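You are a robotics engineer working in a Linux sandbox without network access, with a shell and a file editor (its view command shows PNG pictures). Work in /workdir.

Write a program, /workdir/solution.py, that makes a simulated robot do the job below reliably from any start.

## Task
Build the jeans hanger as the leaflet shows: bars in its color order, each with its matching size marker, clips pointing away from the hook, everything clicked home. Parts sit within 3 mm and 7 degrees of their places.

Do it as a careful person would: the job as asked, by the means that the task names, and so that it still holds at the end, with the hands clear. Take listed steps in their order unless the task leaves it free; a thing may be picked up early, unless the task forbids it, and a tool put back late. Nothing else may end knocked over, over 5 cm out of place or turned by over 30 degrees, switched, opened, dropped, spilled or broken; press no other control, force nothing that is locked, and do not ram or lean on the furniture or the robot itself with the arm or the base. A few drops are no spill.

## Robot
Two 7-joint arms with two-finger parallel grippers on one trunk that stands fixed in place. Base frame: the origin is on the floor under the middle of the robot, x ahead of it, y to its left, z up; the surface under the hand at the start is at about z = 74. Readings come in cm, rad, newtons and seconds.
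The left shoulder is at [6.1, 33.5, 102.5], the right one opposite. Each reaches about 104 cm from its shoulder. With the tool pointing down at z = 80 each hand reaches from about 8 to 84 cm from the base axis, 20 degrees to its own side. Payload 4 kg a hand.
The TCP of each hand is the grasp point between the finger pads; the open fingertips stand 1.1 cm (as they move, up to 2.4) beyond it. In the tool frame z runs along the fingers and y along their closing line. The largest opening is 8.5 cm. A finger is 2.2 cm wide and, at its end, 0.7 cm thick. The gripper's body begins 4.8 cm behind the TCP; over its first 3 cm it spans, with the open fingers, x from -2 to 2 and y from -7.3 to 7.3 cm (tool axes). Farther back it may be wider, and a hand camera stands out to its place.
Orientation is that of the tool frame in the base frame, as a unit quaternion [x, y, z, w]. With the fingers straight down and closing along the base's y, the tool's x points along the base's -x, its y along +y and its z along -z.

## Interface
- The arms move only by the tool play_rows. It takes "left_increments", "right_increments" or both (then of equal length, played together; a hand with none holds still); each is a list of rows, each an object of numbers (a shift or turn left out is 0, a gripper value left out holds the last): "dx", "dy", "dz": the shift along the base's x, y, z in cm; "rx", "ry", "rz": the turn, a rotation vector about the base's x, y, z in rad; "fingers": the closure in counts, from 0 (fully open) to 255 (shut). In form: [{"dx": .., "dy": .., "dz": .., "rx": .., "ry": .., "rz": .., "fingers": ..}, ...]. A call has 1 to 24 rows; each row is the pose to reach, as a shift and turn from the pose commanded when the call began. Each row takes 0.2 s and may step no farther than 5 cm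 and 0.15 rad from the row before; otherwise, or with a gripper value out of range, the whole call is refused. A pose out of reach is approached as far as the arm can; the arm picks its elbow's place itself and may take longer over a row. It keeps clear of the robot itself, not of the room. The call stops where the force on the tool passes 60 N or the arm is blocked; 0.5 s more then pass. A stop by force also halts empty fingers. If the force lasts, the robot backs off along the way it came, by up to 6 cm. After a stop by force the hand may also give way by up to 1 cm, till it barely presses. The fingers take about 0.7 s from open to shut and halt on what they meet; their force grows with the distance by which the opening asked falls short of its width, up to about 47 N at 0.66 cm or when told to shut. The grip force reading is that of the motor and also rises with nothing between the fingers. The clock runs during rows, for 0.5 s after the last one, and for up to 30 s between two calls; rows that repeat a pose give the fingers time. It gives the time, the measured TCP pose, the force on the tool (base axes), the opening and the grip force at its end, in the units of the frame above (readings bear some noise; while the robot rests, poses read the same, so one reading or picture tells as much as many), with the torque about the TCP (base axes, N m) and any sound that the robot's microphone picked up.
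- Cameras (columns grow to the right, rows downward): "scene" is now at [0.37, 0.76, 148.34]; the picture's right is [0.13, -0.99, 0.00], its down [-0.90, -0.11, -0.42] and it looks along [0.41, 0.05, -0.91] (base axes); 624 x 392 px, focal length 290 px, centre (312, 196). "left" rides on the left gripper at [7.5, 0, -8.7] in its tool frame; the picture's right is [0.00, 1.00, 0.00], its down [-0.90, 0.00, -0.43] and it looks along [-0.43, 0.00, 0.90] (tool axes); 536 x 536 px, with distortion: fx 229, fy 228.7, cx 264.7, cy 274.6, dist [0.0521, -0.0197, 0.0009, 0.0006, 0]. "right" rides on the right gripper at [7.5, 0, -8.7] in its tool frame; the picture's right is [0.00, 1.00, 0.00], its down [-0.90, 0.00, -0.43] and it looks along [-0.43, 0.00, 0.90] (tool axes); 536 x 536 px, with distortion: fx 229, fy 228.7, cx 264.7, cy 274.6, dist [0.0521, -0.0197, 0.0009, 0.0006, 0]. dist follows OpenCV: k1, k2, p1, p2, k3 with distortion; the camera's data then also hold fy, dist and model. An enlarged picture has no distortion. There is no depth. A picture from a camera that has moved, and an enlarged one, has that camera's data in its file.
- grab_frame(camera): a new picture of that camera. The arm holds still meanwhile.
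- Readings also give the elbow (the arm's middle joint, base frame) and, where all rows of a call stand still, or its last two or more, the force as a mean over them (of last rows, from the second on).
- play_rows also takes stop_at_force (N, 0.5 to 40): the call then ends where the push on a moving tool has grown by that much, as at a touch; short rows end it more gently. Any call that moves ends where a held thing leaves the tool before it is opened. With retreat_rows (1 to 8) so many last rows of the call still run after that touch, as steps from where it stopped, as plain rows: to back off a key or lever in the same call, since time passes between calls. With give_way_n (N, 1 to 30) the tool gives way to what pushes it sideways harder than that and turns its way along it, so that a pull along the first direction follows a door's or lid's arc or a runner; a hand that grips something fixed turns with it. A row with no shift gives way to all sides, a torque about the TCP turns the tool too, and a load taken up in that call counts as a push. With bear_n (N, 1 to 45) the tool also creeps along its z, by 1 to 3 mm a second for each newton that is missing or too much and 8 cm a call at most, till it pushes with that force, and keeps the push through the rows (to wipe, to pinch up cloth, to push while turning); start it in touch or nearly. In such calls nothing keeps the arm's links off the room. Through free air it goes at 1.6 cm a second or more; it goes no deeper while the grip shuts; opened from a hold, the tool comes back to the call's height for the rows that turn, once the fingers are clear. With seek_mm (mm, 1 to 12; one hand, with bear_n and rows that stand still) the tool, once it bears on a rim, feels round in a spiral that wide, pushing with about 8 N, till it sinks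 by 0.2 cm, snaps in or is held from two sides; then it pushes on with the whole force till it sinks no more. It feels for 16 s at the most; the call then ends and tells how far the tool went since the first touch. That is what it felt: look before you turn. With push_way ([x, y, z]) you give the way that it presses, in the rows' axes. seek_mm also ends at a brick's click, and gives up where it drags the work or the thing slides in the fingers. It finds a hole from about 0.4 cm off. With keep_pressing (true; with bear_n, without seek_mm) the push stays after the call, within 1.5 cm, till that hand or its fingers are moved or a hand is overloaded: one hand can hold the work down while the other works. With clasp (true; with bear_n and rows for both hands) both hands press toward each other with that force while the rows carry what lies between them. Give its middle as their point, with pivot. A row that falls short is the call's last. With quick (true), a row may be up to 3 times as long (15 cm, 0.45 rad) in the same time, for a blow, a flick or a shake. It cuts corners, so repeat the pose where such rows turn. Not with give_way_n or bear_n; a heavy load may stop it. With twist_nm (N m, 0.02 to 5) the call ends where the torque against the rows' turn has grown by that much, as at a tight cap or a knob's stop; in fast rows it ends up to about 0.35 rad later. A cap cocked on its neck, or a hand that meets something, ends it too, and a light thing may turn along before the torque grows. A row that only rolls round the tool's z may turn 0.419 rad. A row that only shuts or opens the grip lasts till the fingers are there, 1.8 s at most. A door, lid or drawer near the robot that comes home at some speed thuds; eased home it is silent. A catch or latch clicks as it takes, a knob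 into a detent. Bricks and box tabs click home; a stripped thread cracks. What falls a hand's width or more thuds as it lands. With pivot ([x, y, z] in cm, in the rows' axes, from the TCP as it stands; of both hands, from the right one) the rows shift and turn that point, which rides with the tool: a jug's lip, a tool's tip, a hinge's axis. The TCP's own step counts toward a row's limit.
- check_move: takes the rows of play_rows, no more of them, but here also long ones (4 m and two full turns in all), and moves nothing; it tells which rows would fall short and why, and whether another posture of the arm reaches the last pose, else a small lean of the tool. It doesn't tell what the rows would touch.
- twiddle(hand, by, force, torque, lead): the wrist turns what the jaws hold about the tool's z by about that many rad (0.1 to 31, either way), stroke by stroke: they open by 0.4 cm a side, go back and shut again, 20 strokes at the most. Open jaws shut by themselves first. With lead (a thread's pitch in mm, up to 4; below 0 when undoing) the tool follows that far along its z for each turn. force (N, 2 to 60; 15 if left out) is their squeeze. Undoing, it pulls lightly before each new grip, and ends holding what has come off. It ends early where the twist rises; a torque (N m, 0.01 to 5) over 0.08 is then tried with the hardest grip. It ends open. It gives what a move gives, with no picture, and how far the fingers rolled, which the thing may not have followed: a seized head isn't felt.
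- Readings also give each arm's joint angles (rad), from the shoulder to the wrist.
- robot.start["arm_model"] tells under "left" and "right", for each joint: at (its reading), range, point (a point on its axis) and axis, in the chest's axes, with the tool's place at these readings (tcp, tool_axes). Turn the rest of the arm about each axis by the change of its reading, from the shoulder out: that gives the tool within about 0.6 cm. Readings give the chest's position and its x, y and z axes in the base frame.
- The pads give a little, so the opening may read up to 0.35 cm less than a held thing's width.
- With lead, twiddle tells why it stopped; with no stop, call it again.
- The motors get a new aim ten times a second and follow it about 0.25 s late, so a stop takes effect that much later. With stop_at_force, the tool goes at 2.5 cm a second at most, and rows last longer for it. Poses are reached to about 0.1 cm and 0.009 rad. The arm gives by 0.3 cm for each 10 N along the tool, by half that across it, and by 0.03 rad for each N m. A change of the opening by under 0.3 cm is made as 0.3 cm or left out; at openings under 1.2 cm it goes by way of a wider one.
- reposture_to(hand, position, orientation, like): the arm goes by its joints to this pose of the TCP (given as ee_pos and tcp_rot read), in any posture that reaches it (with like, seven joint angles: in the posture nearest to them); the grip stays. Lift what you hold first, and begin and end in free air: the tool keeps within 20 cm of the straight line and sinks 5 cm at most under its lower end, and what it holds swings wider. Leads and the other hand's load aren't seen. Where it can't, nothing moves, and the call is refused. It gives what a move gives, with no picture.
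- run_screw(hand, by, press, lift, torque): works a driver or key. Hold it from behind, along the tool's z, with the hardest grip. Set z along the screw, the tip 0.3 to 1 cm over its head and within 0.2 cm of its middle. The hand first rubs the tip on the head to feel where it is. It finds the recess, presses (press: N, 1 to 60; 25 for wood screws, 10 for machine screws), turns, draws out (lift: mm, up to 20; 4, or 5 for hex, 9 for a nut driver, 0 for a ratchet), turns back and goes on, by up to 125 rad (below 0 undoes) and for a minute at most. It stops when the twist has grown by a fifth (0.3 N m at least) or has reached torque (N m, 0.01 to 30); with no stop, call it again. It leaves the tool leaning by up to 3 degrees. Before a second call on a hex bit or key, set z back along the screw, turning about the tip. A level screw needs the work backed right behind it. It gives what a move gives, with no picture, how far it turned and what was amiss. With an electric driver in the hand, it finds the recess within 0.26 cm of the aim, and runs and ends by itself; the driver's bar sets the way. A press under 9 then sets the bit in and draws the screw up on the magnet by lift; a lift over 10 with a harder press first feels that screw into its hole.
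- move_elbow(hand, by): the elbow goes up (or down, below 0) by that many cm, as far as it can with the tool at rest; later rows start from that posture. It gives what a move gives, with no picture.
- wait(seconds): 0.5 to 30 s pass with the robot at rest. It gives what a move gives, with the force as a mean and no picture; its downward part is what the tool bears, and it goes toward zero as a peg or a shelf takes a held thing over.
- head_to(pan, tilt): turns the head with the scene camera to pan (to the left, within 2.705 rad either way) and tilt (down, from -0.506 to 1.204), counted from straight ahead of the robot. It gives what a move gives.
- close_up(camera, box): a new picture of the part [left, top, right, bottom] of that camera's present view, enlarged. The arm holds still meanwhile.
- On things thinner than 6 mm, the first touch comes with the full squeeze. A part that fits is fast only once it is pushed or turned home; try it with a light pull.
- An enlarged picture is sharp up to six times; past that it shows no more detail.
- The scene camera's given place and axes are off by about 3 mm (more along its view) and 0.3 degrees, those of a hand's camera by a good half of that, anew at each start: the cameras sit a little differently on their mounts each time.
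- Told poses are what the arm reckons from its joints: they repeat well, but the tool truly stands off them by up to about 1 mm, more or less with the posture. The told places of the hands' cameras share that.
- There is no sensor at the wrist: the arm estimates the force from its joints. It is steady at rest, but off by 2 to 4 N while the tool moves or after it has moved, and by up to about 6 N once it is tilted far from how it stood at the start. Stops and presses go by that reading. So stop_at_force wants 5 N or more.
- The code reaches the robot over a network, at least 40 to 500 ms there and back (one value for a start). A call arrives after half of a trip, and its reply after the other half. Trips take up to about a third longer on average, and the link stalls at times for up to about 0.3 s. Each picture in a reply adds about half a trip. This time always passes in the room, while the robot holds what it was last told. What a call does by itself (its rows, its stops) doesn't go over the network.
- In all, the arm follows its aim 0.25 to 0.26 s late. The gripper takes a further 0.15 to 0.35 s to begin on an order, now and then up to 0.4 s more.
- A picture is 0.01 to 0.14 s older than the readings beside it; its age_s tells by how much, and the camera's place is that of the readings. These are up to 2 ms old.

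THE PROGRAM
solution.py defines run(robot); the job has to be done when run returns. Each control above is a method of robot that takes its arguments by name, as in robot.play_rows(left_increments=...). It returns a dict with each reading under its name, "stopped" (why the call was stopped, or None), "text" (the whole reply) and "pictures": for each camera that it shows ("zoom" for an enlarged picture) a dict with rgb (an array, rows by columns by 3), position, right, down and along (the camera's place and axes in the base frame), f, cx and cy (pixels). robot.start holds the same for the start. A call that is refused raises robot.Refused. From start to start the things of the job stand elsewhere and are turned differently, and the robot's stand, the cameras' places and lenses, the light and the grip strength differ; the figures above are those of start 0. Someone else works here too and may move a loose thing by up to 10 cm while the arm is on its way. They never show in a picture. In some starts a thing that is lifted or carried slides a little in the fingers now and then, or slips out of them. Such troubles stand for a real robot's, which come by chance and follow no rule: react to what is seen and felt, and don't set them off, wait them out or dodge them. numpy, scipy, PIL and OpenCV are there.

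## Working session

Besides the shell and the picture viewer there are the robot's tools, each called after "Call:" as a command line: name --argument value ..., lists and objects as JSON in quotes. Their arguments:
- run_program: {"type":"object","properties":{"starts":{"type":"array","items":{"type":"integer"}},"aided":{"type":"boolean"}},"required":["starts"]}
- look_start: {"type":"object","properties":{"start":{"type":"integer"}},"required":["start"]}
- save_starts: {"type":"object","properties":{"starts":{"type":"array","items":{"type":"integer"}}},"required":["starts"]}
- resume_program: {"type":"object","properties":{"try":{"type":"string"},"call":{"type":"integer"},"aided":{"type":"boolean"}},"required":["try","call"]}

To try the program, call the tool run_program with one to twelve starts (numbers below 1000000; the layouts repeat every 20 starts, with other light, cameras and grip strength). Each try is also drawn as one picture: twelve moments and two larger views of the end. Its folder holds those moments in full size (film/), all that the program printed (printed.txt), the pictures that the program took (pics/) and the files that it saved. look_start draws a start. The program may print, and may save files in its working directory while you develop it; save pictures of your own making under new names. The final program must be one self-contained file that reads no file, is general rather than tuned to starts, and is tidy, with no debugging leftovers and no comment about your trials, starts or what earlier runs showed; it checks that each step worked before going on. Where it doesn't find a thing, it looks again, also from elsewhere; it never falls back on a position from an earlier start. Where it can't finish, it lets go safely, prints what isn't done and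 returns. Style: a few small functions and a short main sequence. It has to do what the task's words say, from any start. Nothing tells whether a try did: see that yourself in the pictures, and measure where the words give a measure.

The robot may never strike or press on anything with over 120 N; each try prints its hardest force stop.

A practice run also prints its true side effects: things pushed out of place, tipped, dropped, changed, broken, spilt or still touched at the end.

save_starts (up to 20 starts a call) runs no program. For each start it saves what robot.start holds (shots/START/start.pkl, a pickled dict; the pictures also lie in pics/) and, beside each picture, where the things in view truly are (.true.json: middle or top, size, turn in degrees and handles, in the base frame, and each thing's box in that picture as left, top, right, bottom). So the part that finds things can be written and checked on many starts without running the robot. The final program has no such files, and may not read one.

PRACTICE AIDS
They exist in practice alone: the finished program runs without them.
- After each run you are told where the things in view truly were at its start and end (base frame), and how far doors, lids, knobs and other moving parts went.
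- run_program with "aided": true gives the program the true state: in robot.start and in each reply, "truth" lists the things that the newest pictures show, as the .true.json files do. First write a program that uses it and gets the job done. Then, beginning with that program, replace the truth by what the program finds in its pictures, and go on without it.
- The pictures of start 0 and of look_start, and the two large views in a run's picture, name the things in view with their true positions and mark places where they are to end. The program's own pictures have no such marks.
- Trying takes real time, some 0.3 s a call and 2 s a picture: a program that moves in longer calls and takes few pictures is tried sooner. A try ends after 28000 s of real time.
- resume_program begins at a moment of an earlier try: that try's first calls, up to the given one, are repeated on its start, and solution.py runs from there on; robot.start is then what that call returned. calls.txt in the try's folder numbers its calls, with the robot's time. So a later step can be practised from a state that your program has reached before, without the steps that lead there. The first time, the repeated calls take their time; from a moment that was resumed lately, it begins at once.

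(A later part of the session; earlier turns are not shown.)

```bash
cd /workdir && cat src/a_geometry.py src/b_camera.py src/c_parts.py
```

```text
import collections
import contextlib
import functools
import itertools

import cv2
import numpy as np
from scipy.sparse.csgraph import connected_components
from scipy.spatial import cKDTree
from scipy.spatial.transform import Rotation

X, Y, Z = np.eye(3)


# ---------------------------------------------------------------- poses (4 x 4 matrices, cm and rad)

def pose(position=(0, 0, 0), turn=(0, 0, 0)):
    matrix = np.eye(4)
    turn = np.asarray(turn, float)
    matrix[:3, :3] = turn if turn.ndim == 2 else cv2.Rodrigues(turn)[0]
    matrix[:3, 3] = position
    return matrix


def inverse(matrix):
    return pose(-matrix[:3, 3] @ matrix[:3, :3], matrix[:3, :3].T)


def apply(matrix, points):
    return np.asarray(points) @ matrix[:3, :3].T + matrix[:3, 3]


def turn_between(start, end):
    return Rotation.from_matrix(end[:3, :3] @ start[:3, :3].T).as_rotvec()


def nudged(matrix, shift=(0, 0, 0), turn=(0, 0, 0), about=None):
    """The pose turned about a point (its own origin if none is given) and shifted, in the outer axes."""
    about = matrix[:3, 3] if about is None else about
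    return pose(about + shift, turn) @ pose(-about) @ matrix


def unit(vectors):
    return vectors / np.maximum(np.linalg.norm(vectors, axis=-1, keepdims=True), 1e-9)


# ---------------------------------------------------------------- shapes

NOTHING = np.zeros((0, 8, 3))
FACES = np.array([[0, 1, 2], [4, 5, 6], [0, 1, 5], [1, 2, 6], [2, 3, 7], [3, 0, 4]])
EDGES = np.array([[i + a, (i + 1) % 4 + a, a // 4, 2 + i] for a in (0, 4) for i in range(4)]
                 + [[i, i + 4, 2 + i, 2 + (i - 1) % 4] for i in range(4)])


def prism(outline, low, high, axis=2):
    """The eight corners of a four-sided outline drawn out along an axis."""
    return np.vstack([np.insert(np.array(outline, float), axis, level, axis=1) for level in (low, high)])


def box(x0, x1, y0, y1, z0, z1):
    return prism([(x0, y0), (x1, y0), (x1, y1), (x0, y1)], z0, z1)


def planes_of(blocks):
    a, b, c = (blocks[:, FACES[:, i]] for i in range(3))
    normals = unit(np.cross(b - a, c - a))
    normals *= np.sign(np.sum(normals * (a - blocks.mean(1, keepdims=True)), -1, keepdims=True))
    return normals, np.sum(normals * a, -1)


def depth_outside(planes, points):
    """For each point and block, about how far the point lies outside it (below 0: inside)."""
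    normals, offsets = planes
    return ((points @ normals.reshape(-1, 3).T).reshape(len(points), -1, 6) - offsets).max(2)


def ray_blocked(planes, points, ends):
    normals, offsets = planes
    flat, shape = normals.reshape(-1, 3).T, (len(points), -1, 6)
    room = offsets - (points @ flat).reshape(shape)
    speed = ((ends - points) @ flat).reshape(shape)
    when = room / np.where(np.abs(speed) < 1e-9, 1e-9, speed)
    enter = np.where(speed <= -1e-9, when, 0).max(2)
    return (np.maximum(enter, 0) < np.where(speed > -1e-9, when, 1).min(2)).any(1)


class Shape:
    """A rigid body made of convex blocks, with points along its outer edges."""

    def __init__(self, blocks, spacing, bevel=0.0, only=lambda x, y, z: True):
        self.blocks, self.bevel = np.array(blocks), bevel
        self.planes = planes_of(self.blocks)
        self.corners = self.blocks.reshape(-1, 3)
        self.middle = (self.corners.min(0) + self.corners.max(0)) / 2
        samples = []
        for block, normals in zip(self.blocks, self.planes[0]):
            for i, j, first, second in EDGES:
                count = max(1, round(np.linalg.norm(block[j] - block[i]) / spacing))
                samples += [np.r_[block[i] + t * (block[j] - block[i]), normals[first], normals[second]]
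                            for t in (np.arange(count) + 0.5) / count]
        samples = np.array(samples)
        points, first, second = samples[:, :3], samples[:, 3:6], samples[:, 6:9]
        outer = np.all([depth_outside(self.planes, points + 0.02 * (a * first + b * second)).min(1) > 0
                        for a, b in ((1, 1), (1, -1), (-1, 1))], axis=0) & only(*points.T)
        self.points, self.first, self.second = points[outer], first[outer], second[outer]


# ---------------------------------------------------------------- pictures, and fitting shapes to them

# Colours as log(red / green) and log(blue / green).
PALETTE = {"board": (0.2, -0.29), "grey": (0.01, -0.04), "pink": (0.37, 0.08), "purple": (0.27, 0.45),
           "teal": (-0.62, -0.07), "yellow": (0.17, -0.78), "blue": (-0.35, 0.3), "red": (1.0, -0.1),
           "orange": (0.65, -0.8), "green": (-0.6, -0.6)}


def ramp(values, low, high):
    return np.clip((values - low) / (high - low), 0, 1)


def sample(image, pixels, border=cv2.BORDER_REPLICATE):
    pixels = np.float32(pixels)
    return cv2.remap(image, pixels[..., 0], pixels[..., 1], cv2.INTER_LINEAR, borderMode=border)


def filled(size, outlines):
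    mask = np.zeros(size, np.uint8)
    for corners in outlines:
        cv2.fillConvexPoly(mask, cv2.convexHull(np.int32(np.round(corners * 8))), 1, shift=3)
    return mask


class View:
    """An undistorted picture. `mount` corrects the told camera pose and is shared by a camera's views."""

    def __init__(self, picture, mount):
        self.rgb, self.mount = np.ascontiguousarray(picture["rgb"]), mount
        axes = np.column_stack([picture[k] for k in ("right", "down", "along")])
        self.told = pose(picture["position"], Rotation.from_matrix(axes).as_matrix())
        self.f, self.centre = picture["f"], np.array([picture["cx"], picture["cy"]]) - 0.5
        self.size = np.array(self.rgb.shape[1::-1])
        self.tone = cv2.GaussianBlur(np.sqrt(self.rgb.astype(np.float32) / 255 + 0.01), (0, 0), 0.8)
        self.screens = NOTHING

    @property
    def pose(self):
        return self.told @ self.mount

    def pixels(self, points):
        local = apply(inverse(self.pose), points)
        return self.centre + self.f * local[..., :2] / np.maximum(local[..., 2:], 0.5)

    def on_level(self, points, height):
        """Where the lines of sight through these points meet a level plane."""
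        eye = self.pose[:3, 3]
        return eye + (points - eye) * (height - eye[2]) / (points - eye)[..., 2:]

    def scale(self, point):
        """Pixels per cm at that point."""
        return self.f / max(apply(inverse(self.pose), point)[2], 0.5)

    def holds(self, pixels, margin=3):
        return np.all((pixels >= margin) & (pixels < self.size - margin - 1), axis=-1)

    def outline(self, blocks):
        return filled(self.size[::-1], self.pixels(blocks))

    def edges(self):
        """The direction across each sharp edge, as given by `doubled`, and zero elsewhere."""
        slopes = np.stack([cv2.Sobel(self.tone, -1, *axis, scale=0.25) for axis in ((1, 0), (0, 1))], -1)
        slope = np.take_along_axis(slopes, np.linalg.norm(slopes, axis=-1).argmax(2)[..., None, None], 2)[:, :, 0]
        crest = cv2.Canny(*np.int16(1e4 * np.moveaxis(slope, -1, 0)), 100, 160, L2gradient=True) > 0
        return np.float32(doubled(slope) * (crest * ramp(np.linalg.norm(slope, axis=-1), 0, 0.035))[..., None])

    def colours(self):
        """For each colour, how much each pixel looks like it (0 to 1). The hand's own pixels look like none."""
        free = 1 - self.outline(self.screens)
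        rgb = cv2.GaussianBlur(self.rgb.astype(np.float32), (0, 0), 0.8) + 8
        hue, light = np.log(rgb[..., ::2] / rgb[..., 1:2]), rgb.max(2)
        palette = np.float32(list(PALETTE.values()))
        cast = hue[::6, ::6, None] - palette[:2]
        ground = (np.linalg.norm(cast, axis=-1) < 0.16) & (free & (light > light.mean() / 2))[::6, ::6, None].astype(bool)
        hue -= np.median(np.vstack([cast[ground], np.zeros((50, 2))]), 0)
        light /= np.percentile(np.r_[light[::6, ::6][ground.any(2)], light.mean()], 60)
        distance = np.sum((hue[..., None, :] - palette) ** 2, -1)
        distance[..., 0] += 0.12 * ramp(light, 1.2, 1.4)
        weights = np.exp((distance.min(-1, keepdims=True) - distance) / 0.03)
        hues = dict(zip(PALETTE, np.moveaxis(weights / weights.sum(-1, keepdims=True), -1, 0)))
        looks = {name: look * ramp(light, 0.15, 0.3) for name, look in hues.items()}
        looks["white"] = hues["grey"] * ramp(light, 0.55, 0.8)
        looks["black"] = ramp(light, 0.85, 0.3) * (1 - (1 - hues["grey"]) * ramp(light, 0.25, 0.45))
        return {name: np.float32(look * free) for name, look in looks.items()}


def doubled(directions):
    """Unit directions in the picture with their angles doubled, so that opposite ones are alike."""
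    x, y = np.moveaxis(unit(directions), -1, 0)
    return np.stack([x * x - y * y, 2 * x * y], -1)


def seen_edges(view, shape, place, others):
    """The shape's edge points that the view shows: places, directions, outward sides and which are outlines."""
    eye = apply(inverse(place), view.pose[:3, 3])
    sight = unit(eye - shape.points)
    facing = np.array([np.sum(sight * shape.first, 1), np.sum(sight * shape.second, 1)])
    out, along = shape.first + shape.second, np.cross(shape.first, shape.second)
    across = unit(np.cross(along, sight))
    across *= np.sign(np.sum(across * out, 1, keepdims=True) + 1e-9)
    rim = facing.min(0) < 0.04
    corner = out / (1 + np.sum(shape.first * shape.second, 1, keepdims=True))
    points = apply(place, shape.points + shape.bevel * (np.where(rim[:, None], across, unit(out)) - corner))
    keep = np.flatnonzero((facing.max(0) > 0.04) & view.holds(view.pixels(points)))
    for blocks in (apply(place, shape.blocks), view.screens, *others):
        if len(keep) and len(blocks):
            starts = apply(place, shape.points[keep] + 0.01 * out[keep])
            keep = keep[~ray_blocked(planes_of(blocks), starts, view.pose[:3, 3])]
    return points[keep], along[keep] @ place[:3, :3].T, across[keep] @ place[:3, :3].T, rim[keep]


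def find_edges(image, pixels, normals, span):
    """Searches across predicted edges for the image's own: their offsets in pixels and their contrasts.

    In an image of one channel only edges count that fall along the normal."""
    steps = np.arange(-span - 2, span + 3)
    line = pixels[:, None] + steps[:, None] * normals[:, None]
    sideways = normals[:, None, ::-1] * (1.5, -1.5)
    profile = sum(sample(image, line + k * sideways) for k in (-1, 0, 1)) / 3
    fall = profile[:, :-2] - profile[:, 2:]
    slope = np.linalg.norm(fall, axis=2) if image.ndim == 3 else np.maximum(fall, 0) / 3
    before, here, after = slope[:, :-2], slope[:, 1:-1], slope[:, 2:]
    merit = np.where((here >= before) & (here > after), np.sqrt(here), 0) * np.exp(-(steps[2:-2] / span) ** 2)
    pick = np.arange(len(pixels)), merit.argmax(1)
    bend = np.minimum(before[pick] - 2 * here[pick] + after[pick], -1e-6)
    offset = steps[2:-2][pick[1]] + np.clip(0.5 * (before[pick] - after[pick]) / bend, -0.5, 0.5)
    return offset, np.where(merit[pick] > 0, here[pick], 0)


def edge_terms(view, shape, place, reach, colour, others):
    """Per edge point: how its misfit changes with the pose, the misfit in cm, a weight, and whether it fits.

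    With a colour only the outline of that colour is sought."""
    points, along, across, rim = seen_edges(view, shape, place, others)
    if len(points) < 10:
        return np.zeros((1, 6)), np.zeros(1), np.zeros(1), np.zeros(1, bool)
    pixels, scale = view.pixels(points), view.scale(points.mean(0))
    normals = unit(view.pixels(points + 0.01 * along) - pixels)[:, ::-1] * (1, -1)
    slopes = np.stack([np.sum((view.pixels(points + 0.01 * e) - pixels) * normals, 1) for e in (X, Y, Z)], 1)
    outward = np.sign(np.sum(slopes * across, 1, keepdims=True))
    normals, slopes = normals * outward, slopes * outward * 100 / scale
    span = max(2, round(reach * scale))
    offset, contrast = find_edges(view.colours[colour] if colour else view.tone, pixels, normals, span)
    weight = ramp(contrast, 0.012, 0.07) * np.where(rim, 1, 0 if colour else 0.5)
    weight /= (1 + (offset / ((0.7 if colour else 0.4) * span)) ** 2) * (0.05 ** 2 + (1.5 / scale) ** 2)
    fits = (np.abs(offset) < 0.5 + 0.03 * scale) & (contrast > 0.015)
    return np.hstack([slopes, np.cross(points - apply(place, shape.middle), slopes)]), offset / scale, weight, fits


Fit = collections.namedtuple("Fit", "place share merit")
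NO_FIT = Fit(np.eye(4), 0, -np.inf)


def fit(views, shape, place, colour=None, slack=(1, 1, 0.5, 0.3, 0.3, 0.3), others=(), widest=0.7, axes=np.eye(3)):
    """Moves a shape onto its edges in the views, first onto the outline of its colour if one is given.

    `slack` is how far the guess may be off along and about the `axes` (cm, rad). Gives the pose, the share of the
    edges that fit, and a merit that grows with their number."""
    guess, basis = place, np.kron(np.eye(2), axes)
    stiffness = basis / np.square(slack) @ basis.T
    for reach in (0.7, 0.5, 0.35, 0.25, 0.2, 0.15, 0.1, 0.08, 0.06):
        if reach > widest:
            continue
        terms = [edge_terms(view, shape, place, reach, colour if reach > 0.2 else None, others) for view in views]
        slopes, offsets, weights, fits = map(np.concatenate, zip(*terms))
        middle = apply(place, shape.middle)
        drift = np.r_[middle - apply(guess, shape.middle), turn_between(guess, place)]
        damping = np.diag([30, 30, 300, 300, 300, 100]) * (reach > 0.4)
        step = np.linalg.solve(stiffness + damping + slopes.T @ (slopes * weights[:, None]),
                               slopes.T @ (weights * offsets) - stiffness @ drift)
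        place = nudged(place, step[:3], step[3:], middle)
    return Fit(place, fits.mean(), np.sum(fits - 0.55))


def best_fit(views, shape, guesses, enough=0.9, **options):
    """The best fit from several guesses; the later ones are only tried while none is good enough."""
    best = NO_FIT
    for guess in guesses:
        best = max(best, fit(views, shape, guess, **options), key=lambda result: result.merit)
        if best.share >= enough:
            break
    return best


def around(place, distance):
    return [place] + [nudged(place, distance * np.array([np.cos(a), np.sin(a), 0])) for a in np.arange(8) * np.pi * 0.75]


# ---------------------------------------------------------------- the kit
# Each part's axes are those it has in the built hanger: x away from the hook, y along the bars, z up from its foot.

POCKETS = -7.15 + 7.5 * np.arange(4)
COLLARS = (1.22, 7.23, 9.67)
CLIP_SEAT = 8.45


def mirrored(blocks):
    return blocks + [block * (1, -1, 1) for block in blocks]


def frame_blocks():
    ends = np.r_[-9.15, np.add.outer(POCKETS, (-0.65, 0.65)).ravel(), 17.35]
    side = [box(-17.35, -13.15, 1.15, 2.2, 0.4, 1.6), box(-17.35, -16.5, 0.37, 1.15, 0.4, 1.6),
            prism([(-14.95, 2.2), (-13.15, 2.2), (-9.15, 12.8), (-10.9, 12.8)], 0, 1.6),
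            prism([(-10.9, 12.8), (-9.15, 12.8), (-9.15, 14.7), (-10.15, 14.7)], 0, 1.6),
            box(-9.15, 17.35, 14.05, 14.7, 0, 1.6), box(-9.15, 17.35, 12.8, 14.05, 0, 0.8)]
    side += [box(a, b, 12.8, 14.05, 0.8, 1.6) for a, b in ends.reshape(-1, 2)]
    return mirrored(side) + [box(-17.35, -13.15, -2.2, 2.2, 0, 0.4), box(-14, -13.15, -1.15, 1.15, 0.4, 1.6),
                             box(-17.35, -16.5, -0.37, 0.37, 0.4, 0.8)]


def saddle_blocks(half, top):
    return [box(-half, -0.65, -1, 1, 0, 1.6), box(0.65, half, -1, 1, 0, 1.6), box(-half, half, -1, 1, 1.6, top)]


def wire_blocks():
    path = np.array([(-1.2, 0), (-3.1, 0), (-3.9, 1.5), (-4.9, 2.5), (-6.15, 2.8), (-7.4, 2.5), (-8.45, 1.65),
                     (-9, 0.5), (-9, -0.8), (-8.4, -1.95), (-7.35, -2.7), (-6.5, -2.8)])
    sides = 0.18 * unit(np.diff(path, axis=0))[:, ::-1] * (1, -1)
    return [prism([a + s, b + s, b - s, a - s], 0.65, 1.0) for a, b, s in zip(path, path[1:], sides)]


def patch(normal, middle, printed):
    steps = np.linspace(-0.5, 0.5, 11)
    return normal, np.array([middle + a * Y + b * np.cross(normal, Y) for a in steps for b in steps]), printed


Grip = collections.namedtuple("Grip", "across spot width")


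class Kind(Shape):
    """A kind of part.

    `rests` are the ways it can lie other than upright, `grips` the closing lines, pad places and widths by which it
    can be held (the first seats it), `drop` is how far it sinks past the rim of its seat, `thin` are blocks that only
    take up room, and `faces` are patches (normal, points, whether printed) that tell its look-alike sides apart."""

    def __init__(self, name, blocks, spacing, bevel, grips=(), drop=0, rests=(), twofold=False, thin=(), faces=()):
        super().__init__(blocks, spacing, bevel)
        self.name, self.grips, self.drop, self.faces = name, [Grip(*grip) for grip in grips], drop, faces
        self.rests = [pose(turn=np.radians(turn)) for turn in [(0, 0, 0), *rests]]
        self.flips = [np.eye(4), pose(turn=np.pi * Z)][:1 + twofold]
        self.cloud = Shape([*blocks, *thin], 0.5).points
        self.length = np.ptp(self.corners, axis=0).max()

    def lying(self, attitude, spot, level):
        """The pose in this attitude with the part's middle over the spot and its lowest corner on the level."""
        middle, lowest = apply(attitude, self.middle), apply(attitude, self.corners)[:, 2].min()
        return nudged(attitude, (spot[0] - middle[0], spot[1] - middle[1], level - lowest))

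    def can_rest(self, place):
        return any((rest @ flip)[2, :3] @ place[2, :3] > 0.9 for rest in self.rests for flip in self.flips)

    def settled(self, place):
        """The pose turned onto the side that is nearest to lying flat, and the angle of that turn."""
        up = max([*place[:3, :3].T, *-place[:3, :3].T], key=lambda axis: axis[2])
        angle = np.arccos(min(up[2], 1))
        return nudged(place, turn=angle * unit(np.cross(up, Z)), about=apply(place, self.middle)), angle


FRAME = Kind("frame", frame_blocks(), 0.2, 0.05)
HOOK = Kind("hook", [box(-1.2, 1.2, -1.1, 1.1, 0.1, 2.2), box(-6.45, -5.55, -3.25, -2.35, 0.3, 1.2)], 0.1, 0.01,
            grips=[(Y, (0, 0, 2.0), 2.2)], drop=1.1, thin=wire_blocks())
BAR = Kind("bar", [box(-0.6, 0.6, -14, 14, 0, 1.2)]
           + mirrored([box(-0.76, 0.76, y - 0.14, y + 0.14, 0, 1.4) for y in COLLARS]), 0.15, 0.12,
           grips=[(X, (0, 3.2, 1.0), 1.2)], drop=0.8, twofold=True)
COLLARED = Shape(BAR.blocks, 0.04, 0.05, only=lambda x, y, z: np.abs(np.abs(y) - CLIP_SEAT) < 1.7)
CLIP = Kind("clip", saddle_blocks(1.2, 2.4) + [prism([(1.2, 0), (4.6, 0), (4.6, 0.77), (1.2, 0.47)], -1, 1, 1),
                                               prism([(1.2, 1.84), (4.6, 0.87), (4.6, 1.39), (1.2, 2.4)], -1, 1, 1)],
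            0.12, 0.08, grips=[(X, (1.7, 0, 1.15), 5.8), (X, (1.7, 0, 1.5), 5.8), (Z, (0.3, 0, 1.2), 2.4),
                               (Y, (0.4, 0, 1.4), 2.0), (Y, (2.5, 0, 1.2), 2.0)],
            drop=1.8, rests=[(90, 0, 0), (-90, 0, 0), (0, 180, 0), (0, 163, 0), (0, -90, 0)])
MARKER = Kind("marker", saddle_blocks(1.15, 2.2), 0.1, 0.08,
              grips=[(X, (0, 0, 1.15), 2.3), (X, (0, 0, 1.5), 2.3), (Y, (0, 0, 1.4), 2.0), (Z, (0, 0, 1.1), 2.2)],
              drop=1.8, rests=[(90, 0, 0), (0, 90, 0), (180, 0, 0)], twofold=True,
              faces=[patch(Z, (0, 0, 2.2), True), patch(X, (1.15, 0, 1.1), False), patch(-X, (-1.15, 0, 1.1), False)])
```

```bash
cd /workdir && cat src/d_arm.py
```

```text
# ---------------------------------------------------------------- cameras and arms

WIDE_OPEN = 8.5
DOWN = np.diag([-1.0, 1.0, -1.0])
UPPER_ARM, FOREARM, WRIST = 42.0, 31.4, np.array([0, 0, -31.0])
WRIST_BLOCKS = np.array([box(-5.3, 4.5, -4.5, 4.5, -36, -8.5), box(4.5, 9.8, -2.5, 2.5, -14, -7.8), box(4.5, 7.7, -4.5, 4.5, -17, -14)])


def tool_pose(position, yaw, lean=(0, 0, 0)):
    """The tool pointing down, turned by yaw and then leaning about a level axis."""
    return pose(position, lean) @ pose(turn=yaw * Z) @ pose(turn=DOWN)


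def yaw_and_lean(tool):
    axis = np.cross(-Z, tool[:3, 2])
    lean = unit(axis) * np.arctan2(np.linalg.norm(axis), -tool[2, 2])
    across = pose(turn=-lean) @ tool[:, 0]
    return np.arctan2(-across[1], -across[0]), lean


def wrapped(angle):
    return (angle + np.pi) % (2 * np.pi) - np.pi


def fingertip(gap):
    """How far the fingertips stand beyond the TCP."""
    return np.sqrt(5.75 ** 2 - (gap / 2 - 0.57) ** 2) - 3.32


def closure(gap):
    return float(np.interp(gap, [0, 1.11, 2.51, 4.51, 5.83, 8.53], [255, 220, 180, 120, 80, 0]))


def hand_blocks(gap):
    """The pads, fingers and palm in the tool's axes."""
    tip, y = fingertip(gap), gap / 2
    finger = [box(-1.15, 1.15, y - 0.03, y + 0.78, tip - 3.8, tip + 0.03),
              prism([(y, tip - 0.5), (y + 1.45, tip - 0.5), (y + 1.9, tip - 3.8), (y, tip - 3.8)], -0.8, 0.8, 0),
              prism([(y - 0.1, tip - 3.7), (y + 3.3, tip - 3.7), (7.3, -8), (0.5, -8)], -2, 2, 0)]
    return np.array(mirrored(finger) + [box(-2, 2, -4, 4, -9, -4.7)])


def pad_outline(gap):
    """The edges of the finger pads that the hand's camera sees against the table."""
    tip, side = fingertip(gap) - 0.08, gap / 2

    def clear(x, y, z):
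        inner = np.abs(y) < side + 0.01
        return (z > tip - 0.6) & ~(inner & (x > 0.89)) | inner & (x < -1.09) & (z > tip - 2.5)

    return Shape(mirrored([box(-1.1, 0.9, side, side + 0.75, tip - 3.75, tip)]), 0.05, only=clear)


class Camera:
    def __init__(self, robot, name, picture, carrier=np.eye(4)):
        self.robot, self.name, self.mount = robot, name, np.eye(4)
        self.whole = View(picture, self.mount)
        self.offset = inverse(carrier) @ self.whole.told

    def close_up(self, points=None, carrier=np.eye(4)):
        """An enlarged picture of the part of the view that holds these points."""
        size = self.whole.size
        low, high = np.zeros(2), size
        if points is not None:
            self.whole.told = carrier @ self.offset
            pixels = np.clip(self.whole.pixels(np.reshape(points, (-1, 3))), 0, size)
            half = size * np.clip(np.max(np.ptp(pixels, axis=0) / size), 1 / 6, 1) / 2
            middle = np.clip((pixels.min(0) + pixels.max(0)) / 2, half, size - half)
            low, high = middle - half, middle + half
        reply = self.robot.close_up(camera=self.name, box=[int(round(edge)) for edge in (*low, *high)])
        return View(reply["pictures"]["zoom"], self.mount)

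    def correct(self, view, seen, true):
        """Corrects the mount by a thing that the view shows at another pose than its true one."""
        self.mount[:] = inverse(view.told) @ true @ inverse(seen) @ view.pose


class Arm:
    """`aim` is the commanded pose, `part` what the hand holds and `hold` that part's pose in the tool's axes.

    An arm that is `aloft` stands high over the table, where it moves by its joints. `tried` lists the tool's poses in
    the grasps that it has set out for since the last part was fitted."""

    def __init__(self, robot, side):
        self.robot, self.side, self.sign = robot, side, 1 if side == "left" else -1
        self.shoulder = np.add(robot.start["chest position"], robot.start["arm_model"][side]["point"][1])
        self.read(robot.start)
        self.aim, self.clicked, self.aloft, self.parked = self.pose, False, True, False
        self.part, self.hold, self.tried = None, None, []
        self.camera = Camera(robot, side, robot.start["pictures"][side], self.pose)

    def read(self, reply):
        turn = Rotation.from_quat(reply[self.side + "_tcp_rot"]).as_matrix()
        self.pose = pose(reply[self.side + "_ee_pos"], turn)
        self.gap, self.push = reply[self.side + "_finger_gap"], reply[self.side + "_force"][2]
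        self.roll = -self.sign * reply[self.side + "_joint angles"][6]

    def look(self, points=None):
        view = self.camera.close_up(points, self.pose)
        view.screens = apply(self.pose, hand_blocks(self.gap))
        return view

    def rows(self, poses, **more):
        steps = [np.r_[p[:3, 3] - self.aim[:3, 3], turn_between(self.aim, p)].tolist() for p in poses]
        rows = [dict(zip(("dx", "dy", "dz", "rx", "ry", "rz"), step), **more) for step in steps]
        return {self.side + "_increments": rows}

    def play(self, poses, gap=None, **options):
        """Plays the poses as rows and tells whether they all ran."""
        fingers = {} if gap is None else {"fingers": closure(gap)}
        for first in range(0, len(poses), 20):
            batch = poses[first:first + 20]
            reply = self.robot.play_rows(**self.rows(batch, **fingers), **options)
            self.read(reply)
            note('played', self, reply, options)
            self.clicked |= "snap" in reply["text"]
            self.aim = self.pose if reply["stopped"] or "bear_n" in options else batch[-1]
            if reply["stopped"]:
                return False
        return True

    def heading(self, tool):
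        reach = tool[:3, 3] - self.shoulder
        return np.arctan2(reach[1], reach[0])

    def twist(self, tool):
        """About how far the wrist is rolled from the middle of its range in this pose."""
        return wrapped(yaw_and_lean(tool)[0] - self.heading(tool) - np.pi)

    def upright(self, tool):
        """The pose without its lean, drawn in toward the shoulder as far as the arm needs for that."""
        plumb, outward = tool_pose(tool[:3, 3], yaw_and_lean(tool)[0]), unit((tool[:3, 3] - self.shoulder) * (1, 1, 0))
        return nudged(plumb, -max(self.span(plumb) - 68, 0) * outward)

    def leg(self, start, goal, step, turn):
        """Poses after the start up to the goal, turning the way that the wrist's range allows.

        Wide turns are made upright, since a leaning wrist may wind itself up in them."""
        (yaw, lean), (last_yaw, last_lean) = yaw_and_lean(start), yaw_and_lean(goal)
        spin = wrapped(last_yaw - yaw)
        if abs(spin) > 0.5:
            spin = self.heading(goal) - self.heading(start) + self.twist(goal) - self.twist(start)
        if abs(spin) > 0.8 and np.linalg.norm([lean, last_lean]) > 0.1:
            stops = [start, self.upright(start), self.upright(goal), goal]
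            return [tool for pair in zip(stops, stops[1:]) for tool in self.leg(*pair, step, turn)]
        shift, tilt = goal[:3, 3] - start[:3, 3], last_lean - lean
        count = int(max(np.linalg.norm(shift) / step, np.hypot(spin, np.linalg.norm(tilt)) / turn)) + 1
        return [tool_pose(start[:3, 3] + t * shift, yaw + t * spin, lean + t * tilt) for t in np.arange(1, count + 1) / count]

    def path(self, goals, step=4.5, turn=0.135):
        return [tool for pair in zip([self.aim, *goals], goals) for tool in self.leg(*pair, step, turn)]

    def move(self, *goals, gap=None, step=4.5, **options):
        """A move through free air; tells whether the last goal was reached."""
        ran = self.play(self.path(goals, step), gap, **options)
        miss = np.linalg.norm(self.pose[:3, 3] - self.aim[:3, 3]) + 15 * np.linalg.norm(turn_between(self.aim, self.pose))
        if miss > 0.4:
            self.aim = self.pose
        return ran and miss < 2

    def swing(self, goal):
        """Goes by the joints, into the posture with the elbow up and the shoulder facing the work."""
        like = [-self.sign * self.heading(goal), 0.4, 0, 1.3, 0, 1.3, -self.sign * self.twist(goal)]
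        reply = self.robot.reposture_to(hand=self.side, position=goal[:3, 3].tolist(), like=like,
                                        orientation=Rotation.from_matrix(goal[:3, :3]).as_quat().tolist())
        self.read(reply)
        note('played', self, reply, {'swing': 1})
        self.aim, self.parked = self.pose, False
        return not reply["stopped"]

    def settle(self, goal):
        """Corrects the commanded pose until the measured one is at the goal."""
        for _ in range(6):
            shift, turn = goal[:3, 3] - self.pose[:3, 3], turn_between(self.pose, goal)
            if np.linalg.norm(shift * (1, 1, 0.3)) < 0.04 and np.linalg.norm(turn) < 0.004:
                break
            self.play([nudged(self.aim, 0.7 * shift, 0.7 * turn)])
        note('settled', _, shift, turn)

    def lower(self, depth, force, step=0.3, up=Z):
        """Goes down till the hand meets something, and tells whether it went all the way."""
        drops = np.linspace(0, depth, int(abs(depth) / step) + 2)[1:]
        return self.play([nudged(self.aim, -drop * up) for drop in drops], stop_at_force=force)

    def bear(self, force, **options):
        self.play([self.aim] * (1 if options else 8), bear_n=force, push_way=[0, 0, -1], **options)

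    def span(self, tool):
        return np.linalg.norm(apply(tool, WRIST) - self.shoulder)

    def slant(self, tool):
        """How far the upper arm is from upright in this pose. Rows that take it through upright flip the shoulder."""
        span = self.span(tool)
        spread = np.arccos(min((UPPER_ARM ** 2 + span ** 2 - FOREARM ** 2) / (2 * UPPER_ARM * span), 1))
        return np.arccos((apply(tool, WRIST) - self.shoulder)[2] / span) - spread

    def strain(self, tool):
        """How near a pose is to the end of the arm's range: up to 0 with ease, past 1 hardly.

        Across the body the elbow can't give way inward, so the wrist's range is shorter on one side."""
        twist, across, span = self.sign * self.twist(tool), -self.sign * self.heading(tool), self.span(tool)
        return max((max(twist, 1.2 * max(across - 0.4, 0) - twist) - 2.1) / 0.6, (across - 1) / 0.25, (33 - span) / 5, (span - 66) / 4)

    def in_range(self, tool):
        return self.strain(tool) < 1.3

    def effort(self, tool):
        """A cost for strain, for trying again, for a rolled wrist, for reaching across the body and for changing arms."""
        across = max(0, -self.sign * tool[1, 3])
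        return 2 * max(self.strain(tool), 0) + 2 * self.tries(tool) + 0.1 * abs(self.twist(tool)) + 0.02 * across + 0.3 * self.parked

    def tries(self, tool):
        return sum(np.abs((tool - other) * (1, 1, 1, 0.15)).max() < 0.17 for other in self.tried)

    def askew(self):
        """Whether the wrist has left the posture that the plans reckon with."""
        return abs(self.roll - self.twist(self.pose)) > 1.1

    def reaches(self, *goals):
        """Asks the robot whether the arm gets through these poses."""
        return "every row is in reach" in self.robot.check_move(**self.rows(self.path(goals, 40, 0.7)))["text"]

    def poses_for(self, place):
        """The tool's poses that bring the held part to this place."""
        return [place @ flip @ inverse(self.hold) for flip in self.part.kind.flips]

    def grip(self, gap):
        self.play([self.aim], gap)

    def calibrate(self):
        """Finds where the camera sits on the hand from the pads' edges, and tells whether it did."""
        view = self.camera.close_up(apply(self.pose, box(-2, 2, -self.gap / 2 - 1.5, self.gap / 2 + 1.5, -2, 3)), self.pose)
        guesses = [nudged(self.pose, 0.3 * way) for way in (0 * X, X, -X, Y, -Y, Z, -Z)]
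        found = best_fit([view], pad_outline(self.gap), guesses, 0.97, slack=(0.3, 0.3, 0.3, 1e-3, 1e-3, 1e-3), widest=0.5)
        note(self.side, 'calibrate', found.share, (inverse(self.pose) @ found.place)[:3, 3])
        if found.share > 0.85:
            self.camera.correct(view, found.place, self.pose)
        return found.share > 0.85
```

```bash
cd /workdir && cat src/e_find.py src/f_bench.py
```

```text
# ---------------------------------------------------------------- finding parts in a picture

def level_grid(spot, radius, level, density):
    """Points on a level around a spot; the radius may differ along x and y."""
    xs, ys = (np.arange(-count, count + 1) / density for count in np.round(np.ones(2) * radius * density))
    return np.stack(np.broadcast_arrays(spot[0] + xs[:, None], spot[1] + ys, level), -1)


def attitudes(kind, leans=()):
    step = min(0.22, 0.9 / kind.length + 0.02)
    for lean in [(0, 0, 0), *leans]:
        for rest in kind.rests:
            for yaw in np.arange(0, 2 * np.pi / (len(kind.flips) if rest[2, 2] ** 2 > 0.5 else 1), step):
                yield pose(turn=lean) @ pose(turn=yaw * Z) @ rest


def fringe(inside, scale, width):
    """A band round an outline, given its pixels per cm. Narrow hollows are left out, as they lie in shadow."""
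    solid = cv2.morphologyEx(inside, cv2.MORPH_CLOSE, np.ones((2 * round(0.7 * scale) + 1,) * 2))
    return cv2.dilate(solid, np.ones((3, 3)), iterations=round(width * scale) + 1) - solid


def outline_matches(view, likeness, kind, spot, radius, level, leans=()):
    """For each attitude, the place near the spot where the part's outline matches best: (score, pose), best first."""
    density, half = np.clip(24 / kind.length + 1.5, 2, 60 / np.max(radius) + 2), 0.7 * kind.length + 2
    grid = level_grid(spot, np.add(radius, half), level + 1, density)
    blurred = cv2.GaussianBlur(likeness, (0, 0), max(0.3, 0.4 * view.scale(np.r_[spot[:2], level]) / density))
    image = cv2.morphologyEx(sample(blurred, view.pixels(grid), cv2.BORDER_CONSTANT), cv2.MORPH_TOPHAT,
                             np.ones((round(6 * density), round(6 * density))))
    if image.max() < 0.4:
        return []
    size, matches = 2 * round(half * density) + 1, []
    for attitude in attitudes(kind, leans):
        place = kind.lying(attitude, spot, level)
        flat = view.on_level(apply(place, kind.blocks), level + 1)[..., 1::-1] - spot[1::-1]
        inside = filled((3 * size, 3 * size), 3 * (flat * density + size // 2) + 1)
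        ring = fringe(inside, 3 * density, 0.37)
        template = cv2.resize(np.float32(inside / inside.sum() - ring / ring.sum()), (size, size),
                              interpolation=cv2.INTER_AREA) * 9
        _, score, _, (column, row) = cv2.minMaxLoc(cv2.matchTemplate(image, template, cv2.TM_CCORR))
        matches.append((score, kind.lying(attitude, grid[row + size // 2, column + size // 2], level)))
    return sorted(matches, key=lambda match: -match[0])


def angle_apart(kind, first, second):
    return min(np.linalg.norm(turn_between(first @ flip, second)) for flip in kind.flips)


def agreement(view, kind, colour, place):
    """How well the part's outline at this pose covers the colour around it, from 0 to 1."""
    inside = view.outline(apply(place, kind.blocks))
    ring = fringe(inside, view.scale(place[:3, 3]), 0.25)
    free, likeness = view.outline(view.screens) == 0, view.colours[colour]
    return sum(sign * likeness[(mask > 0) & free].sum() / max(((mask > 0) & free).sum(), 1)
               for sign, mask in ((1, inside), (-1, ring)))


def rocked(kind, place, angle):
    return [nudged(place, turn=angle * axis, about=apply(place, kind.middle)) for axis in (0 * X, X, -X, Y, -Y)]


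def edge_matches(view, kind, places):
    """Slides each pose a little to where its edges match the picture's best: (score, pose), best first."""
    scale = view.scale(places[0][:3, 3])
    shrink = min(1, 12 / scale)
    field = cv2.resize(view.edges, None, fx=shrink, fy=shrink, interpolation=cv2.INTER_AREA)
    field = cv2.GaussianBlur(field, (0, 0), 0.1 * scale * shrink) * 0.25 * scale
    shifts, matches = level_grid((0, 0), 0.7, 0, 12).reshape(-1, 3), []
    for place in places:
        points, along = (values[::2] for values in seen_edges(view, kind, place, ())[:2])
        if len(points) < 10:
            continue
        pixels, middle = view.pixels(points), points.mean(0)
        moved = pixels + (view.pixels(middle + shifts) - view.pixels(middle))[:, None]
        seen = sample(field, (moved + 0.5) * shrink - 0.5, cv2.BORDER_CONSTANT)
        scores = -np.einsum("spc,pc->s", seen, doubled(view.pixels(points + 0.01 * along) - pixels)) - 0.15 * len(points)
        matches.append((scores.max(), nudged(place, shifts[scores.argmax()])))
    return sorted(matches, key=lambda match: -match[0])


def wrong_faces(view, kind, place):
    """How many of the part's faces in view look printed where they are blank, or blank where they are printed."""
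    sight, count = unit(apply(inverse(place), view.pose[:3, 3])), 0
    for normal, points, printed in kind.faces:
        if sight @ normal > 0.4:
            tones = sample(view.tone, view.pixels(apply(place, points))[None]).sum(-1)
            count += abs(ramp(tones.std() / tones.mean(), 0.02, 0.09) - printed)
    return count


def identify(view, colour, kind, spot, level, known=(), uneven=False, last=None):
    """The attitude and pose that best explain the part near a spot, beside things whose blocks are known.

    On `uneven` ground it may lean. `last` is a pose in which it was seen before."""
    likeness = view.colours[colour] * (1 - view.outline(np.concatenate([NOTHING, *known])))
    leans = 0.33 * np.array([X, -X, Y, -Y]) if uneven and len(kind.rests) > 1 else ()
    matches = outline_matches(view, likeness, kind, spot, 2, level, leans)
    places, guesses = [place for score, place in matches[:300] if score > 0.6 * matches[0][0]], []
    for _, place in edge_matches(view, kind, places) if places else ():
        if len(guesses) < 16 and all(angle_apart(kind, place, guess) > 0.8 / kind.length for guess in guesses):
            guesses.append(place)
    guesses += [] if last is None else [last]
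    near = np.linalg.norm(view.pose[:3, 3] - spot) < 45
    tilt, best = 0.3 if len(leans) else 0.02 if near else 0.002, NO_FIT
    for _ in range(2 if len(leans) else 1):
        for guess in guesses:
            found = fit([view], kind, guess, slack=(1, 1, 0.3 if near else 0.06, tilt, tilt, 0.3), others=known, widest=0.35)
            merit = found.merit - 60 * wrong_faces(view, kind, found.place)
            best = max(best, found._replace(merit=merit), key=lambda result: result.merit)
        guesses = rocked(kind, best.place, 0.14) if guesses else ()
    return best


def standing_points(views, lowest):
    """Points of whatever stands higher than `lowest`, from the first view's edges matched in the other views."""
    first, depths = views[0], 1 / np.linspace(1 / 14, 1 / 90, 130)
    pixels = np.stack(np.meshgrid(*map(np.arange, first.size)), -1)
    rays = np.float32(np.dstack([(pixels - first.centre) / first.f, np.ones(first.size[::-1])]))
    details = [view.tone - cv2.GaussianBlur(view.tone, (0, 0), 3) for view in views]
    costs = np.zeros((len(depths), *first.size[::-1]), np.float32)
    for cost, depth in zip(costs, depths):
        for view, detail in zip(views[1:], details[1:]):
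            moved = sample(detail, view.pixels(apply(first.pose, depth * rays)))
            cost += cv2.blur(np.sum((moved - details[0]) ** 2, -1), (7, 7))
    best, least, edge = costs.argmin(0), costs.min(0), np.sum(details[0] ** 2, -1)
    rival = np.where(np.abs(np.arange(len(depths))[:, None, None] - best) > 4, costs, np.inf).min(0)
    texture = cv2.blur(edge, (7, 7))
    sure = (texture > 2e-4) & (edge > texture) & (least < 0.6 * texture) & (rival > 2 * least) & (best > 0)
    points = apply(first.pose, depths[best, None] * rays)[sure & (first.outline(first.screens) == 0)]
    points = points[points[:, 2] > lowest]
    return points[cKDTree(points).query(points, 15)[0][:, -1] < 0.8]


def columns_under(points, ground):
    """Points on a grid of 1 cm that fill the room under these points. Those that float by themselves are left out."""
    tops = np.unique(np.round(points), axis=0)
    tree = cKDTree(tops)
    groups = connected_components(tree.sparse_distance_matrix(tree, 2.9))[1]
    tops = tops[np.isin(groups, groups[tops[:, 2] < ground + 12])]
    return np.unique(np.vstack([(tops - k * Z)[tops[:, 2] - k > ground] for k in range(40)]), axis=0)


# ---------------------------------------------------------------- what lies where

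COLOURS = ("pink", "teal", "yellow", "purple")
TABLE = 74.0
WORK_MIDDLE, WORK_REACH = np.array([50, 5, TABLE]), np.array([32, 58])
WORK_AREA = level_grid(WORK_MIDDLE, WORK_REACH, TABLE, 0.5)


class Trouble(Exception):
    """A step didn't go as planned."""


class Part:
    def __init__(self, kind, colour, place=None):
        self.kind, self.colour, self.place, self.seat = kind, colour, place, None
        self.name = f"{colour} {kind.name}"

    @property
    def middle(self):
        return apply(self.place, self.kind.middle)


class Bench:
    """The robot's arms and scene camera, and what is known of the table."""

    def __init__(self, robot):
        self.robot, self.arms = robot, [Arm(robot, "left"), Arm(robot, "right")]
        self.scene, self.table, self.board, self.level = None, None, None, TABLE + 0.5
        self.frame, self.parts = Part(FRAME, "white"), []
        self.standing = np.zeros((0, 3))

    def set_frame(self, place):
        self.frame.place = FRAME.lying(FRAME.settled(place)[0], apply(place, FRAME.middle), self.level)
        for part in self.parts:
            if part.seat is not None:
                part.place = self.frame.place @ part.seat

    def loose(self):
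        return [part for part in self.parts if part.seat is None]

    def in_sight(self):
        return [part for part in self.loose() if part.place is not None]

    def others(self, part=None):
        return [other for other in (self.frame, *self.parts) if other is not part and other.place is not None]

    def blocks(self, part=None, spot=None):
        """The blocks of all other parts, or of those near a spot."""
        near = [other for other in self.others(part)
                if spot is None or np.linalg.norm(other.middle - spot) < other.kind.length / 2 + 6]
        return [apply(other.place, other.kind.blocks) for other in near]

    def inside_board(self, spots):
        """How far the spots lie inside the edge of the board that the kit lies on."""
        return -depth_outside(self.board, np.reshape(spots, (-1, 3)))[:, 0].reshape(np.shape(spots)[:-1])

    def ground(self, spot):
        """About how high a part at this spot rests."""
        return np.interp(self.inside_board(spot), (-1.5, 1.5), (TABLE, self.level))


def find_frame(bench, look):
    """The frame's pose in the pictures that `look` takes, or None."""
    whole = look()
    for _, rough in outline_matches(whole, whole.colours["white"], FRAME, WORK_MIDDLE, 28, bench.level)[:3]:
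        view = look(apply(rough, FRAME.corners * 1.25))
        found = best_fit([view], FRAME, around(rough, 0.5), slack=(1, 1, 0.5, 0.002, 0.002, 0.1),
                         others=[apply(rough @ part.seat, part.kind.blocks) for part in bench.parts if part.seat is not None])
        note('frame', found.share, found.place)
        if found.share > 0.6:
            return found.place
    return None


def largest_patch(view, colour, level):
    """The outline on a level of the largest patch of a colour in the work area, bridging the things on it."""
    grid = level_grid(WORK_MIDDLE, WORK_REACH + 4, level, 3)
    looks = sample(view.colours[colour], view.pixels(grid), cv2.BORDER_CONSTANT)
    patches = cv2.morphologyEx(np.uint8(looks > 0.5), cv2.MORPH_OPEN, np.ones((3, 3)))
    _, labels = cv2.connectedComponents(cv2.morphologyEx(patches, cv2.MORPH_CLOSE, np.ones((3, 21))))
    return cv2.convexHull(np.float32(grid[labels == np.bincount(labels[labels > 0], minlength=2).argmax(), :2]))[:, 0]


def find_surfaces(bench):
    view = bench.scene.close_up(WORK_AREA)
    bench.board = planes_of(prism(cv2.boxPoints(cv2.minAreaRect(largest_patch(view, "board", bench.level))), 0, 200)[None])
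    bench.table = np.insert(largest_patch(view, "white", TABLE), 2, TABLE, axis=1)


def examine(bench, part, view, spot):
    """The part's pose near a spot in a view, and how far that can be trusted: above 1 it is likely, 2 is the most."""
    known, reach = bench.blocks(part, spot), part.kind.length / 2 + 1.5
    uneven = abs(bench.inside_board(spot)) < reach or any(
        depth_outside(planes_of(blocks), spot[None]).min() < reach for blocks in known)
    found = identify(view, part.colour, part.kind, spot, bench.ground(spot), known, uneven, part.place)
    flat, tilt = part.kind.settled(found.place)
    place = flat if tilt < 0.22 / np.sqrt(part.kind.length) else found.place
    return place, found.share and found.share + agreement(view, part.kind, part.colour, found.place)


def search(bench, part, whole, look):
    """Looks for a part all over a view, and closely at the likeliest spots."""
    kind, best = part.kind, (1, None)
    known = [blocks for blocks, other in zip(bench.blocks(), bench.others()) if other.colour == part.colour]
    tall = bench.standing[bench.standing[:, 2] > TABLE + 2.5, None] + box(-0.6, 0.6, -0.6, 0.6, -0.6, 0.6)
    likeness = whole.colours[part.colour] * whole.outline([bench.table]) * (1 - whole.outline(tall))
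    for _ in range(6):
        likeness[cv2.dilate(whole.outline(np.concatenate([NOTHING, *known])), np.ones((3, 3))) > 0] = 0
        matches = outline_matches(whole, likeness, kind, WORK_MIDDLE, WORK_REACH, bench.level)
        if not matches or matches[0][0] < 0.13 or best[0] > 1.25:
            break
        spot, half = apply(matches[0][1], kind.middle), kind.length / 2 + 4
        place, trust = examine(bench, part, look(spot + box(-half, half, -half, half, 0, 0)), spot)
        note(part.name, 'search', matches[0][0], spot, trust)
        best = max(best, (trust, place), key=lambda result: result[0])
        known.append(apply(matches[0][1], kind.blocks))
    part.place = best[1]


def read_leaflet(view, spot):
    """The bars' colours from the hook outward as the leaflet's last panel shows them, or None."""
    paper = np.median(sample(view.rgb, view.pixels(level_grid(spot, (1, 10), spot[2], 3))), (0, 1))
    view.rgb = view.rgb * paper.mean() / paper
    scale, masks = view.scale(spot), [np.float32(view.colours[colour] > 0.6) for colour in COLOURS]
    window = (round(7 * scale), round(3 * scale))
    least = np.min([cv2.boxFilter(mask, -1, window, normalize=False) for mask in masks], 0)
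    count, _, _, middles = cv2.connectedComponentsWithStats(np.uint8(least > 0.04 * scale ** 2))
    if count < 2:
        return None
    middle = max(middles[1:], key=lambda panel: panel[0])
    inked = [np.argwhere(mask)[:, ::-1] for mask in masks]
    strokes = np.array([np.median(ink[np.all(np.abs(ink - middle) < (5 * scale, 2 * scale), 1)], 0) for ink in inked])
    order = np.argsort(strokes[:, 0])
    pitch = (strokes[order[-1]] - strokes[order[0]]) / 3
    if np.abs(np.diff(strokes[order, 0]) - pitch[0]).max() > 0.25 * pitch[0]:
        return None
    beyond = strokes.mean(0) + np.array([[-2.58], [2.58]]) * pitch
    left, right = sample(cv2.GaussianBlur(view.tone, (0, 0), 0.3 * scale), beyond[None])[0].sum(1)
    return [COLOURS[k] for k in (order if left < right else order[::-1])]
```

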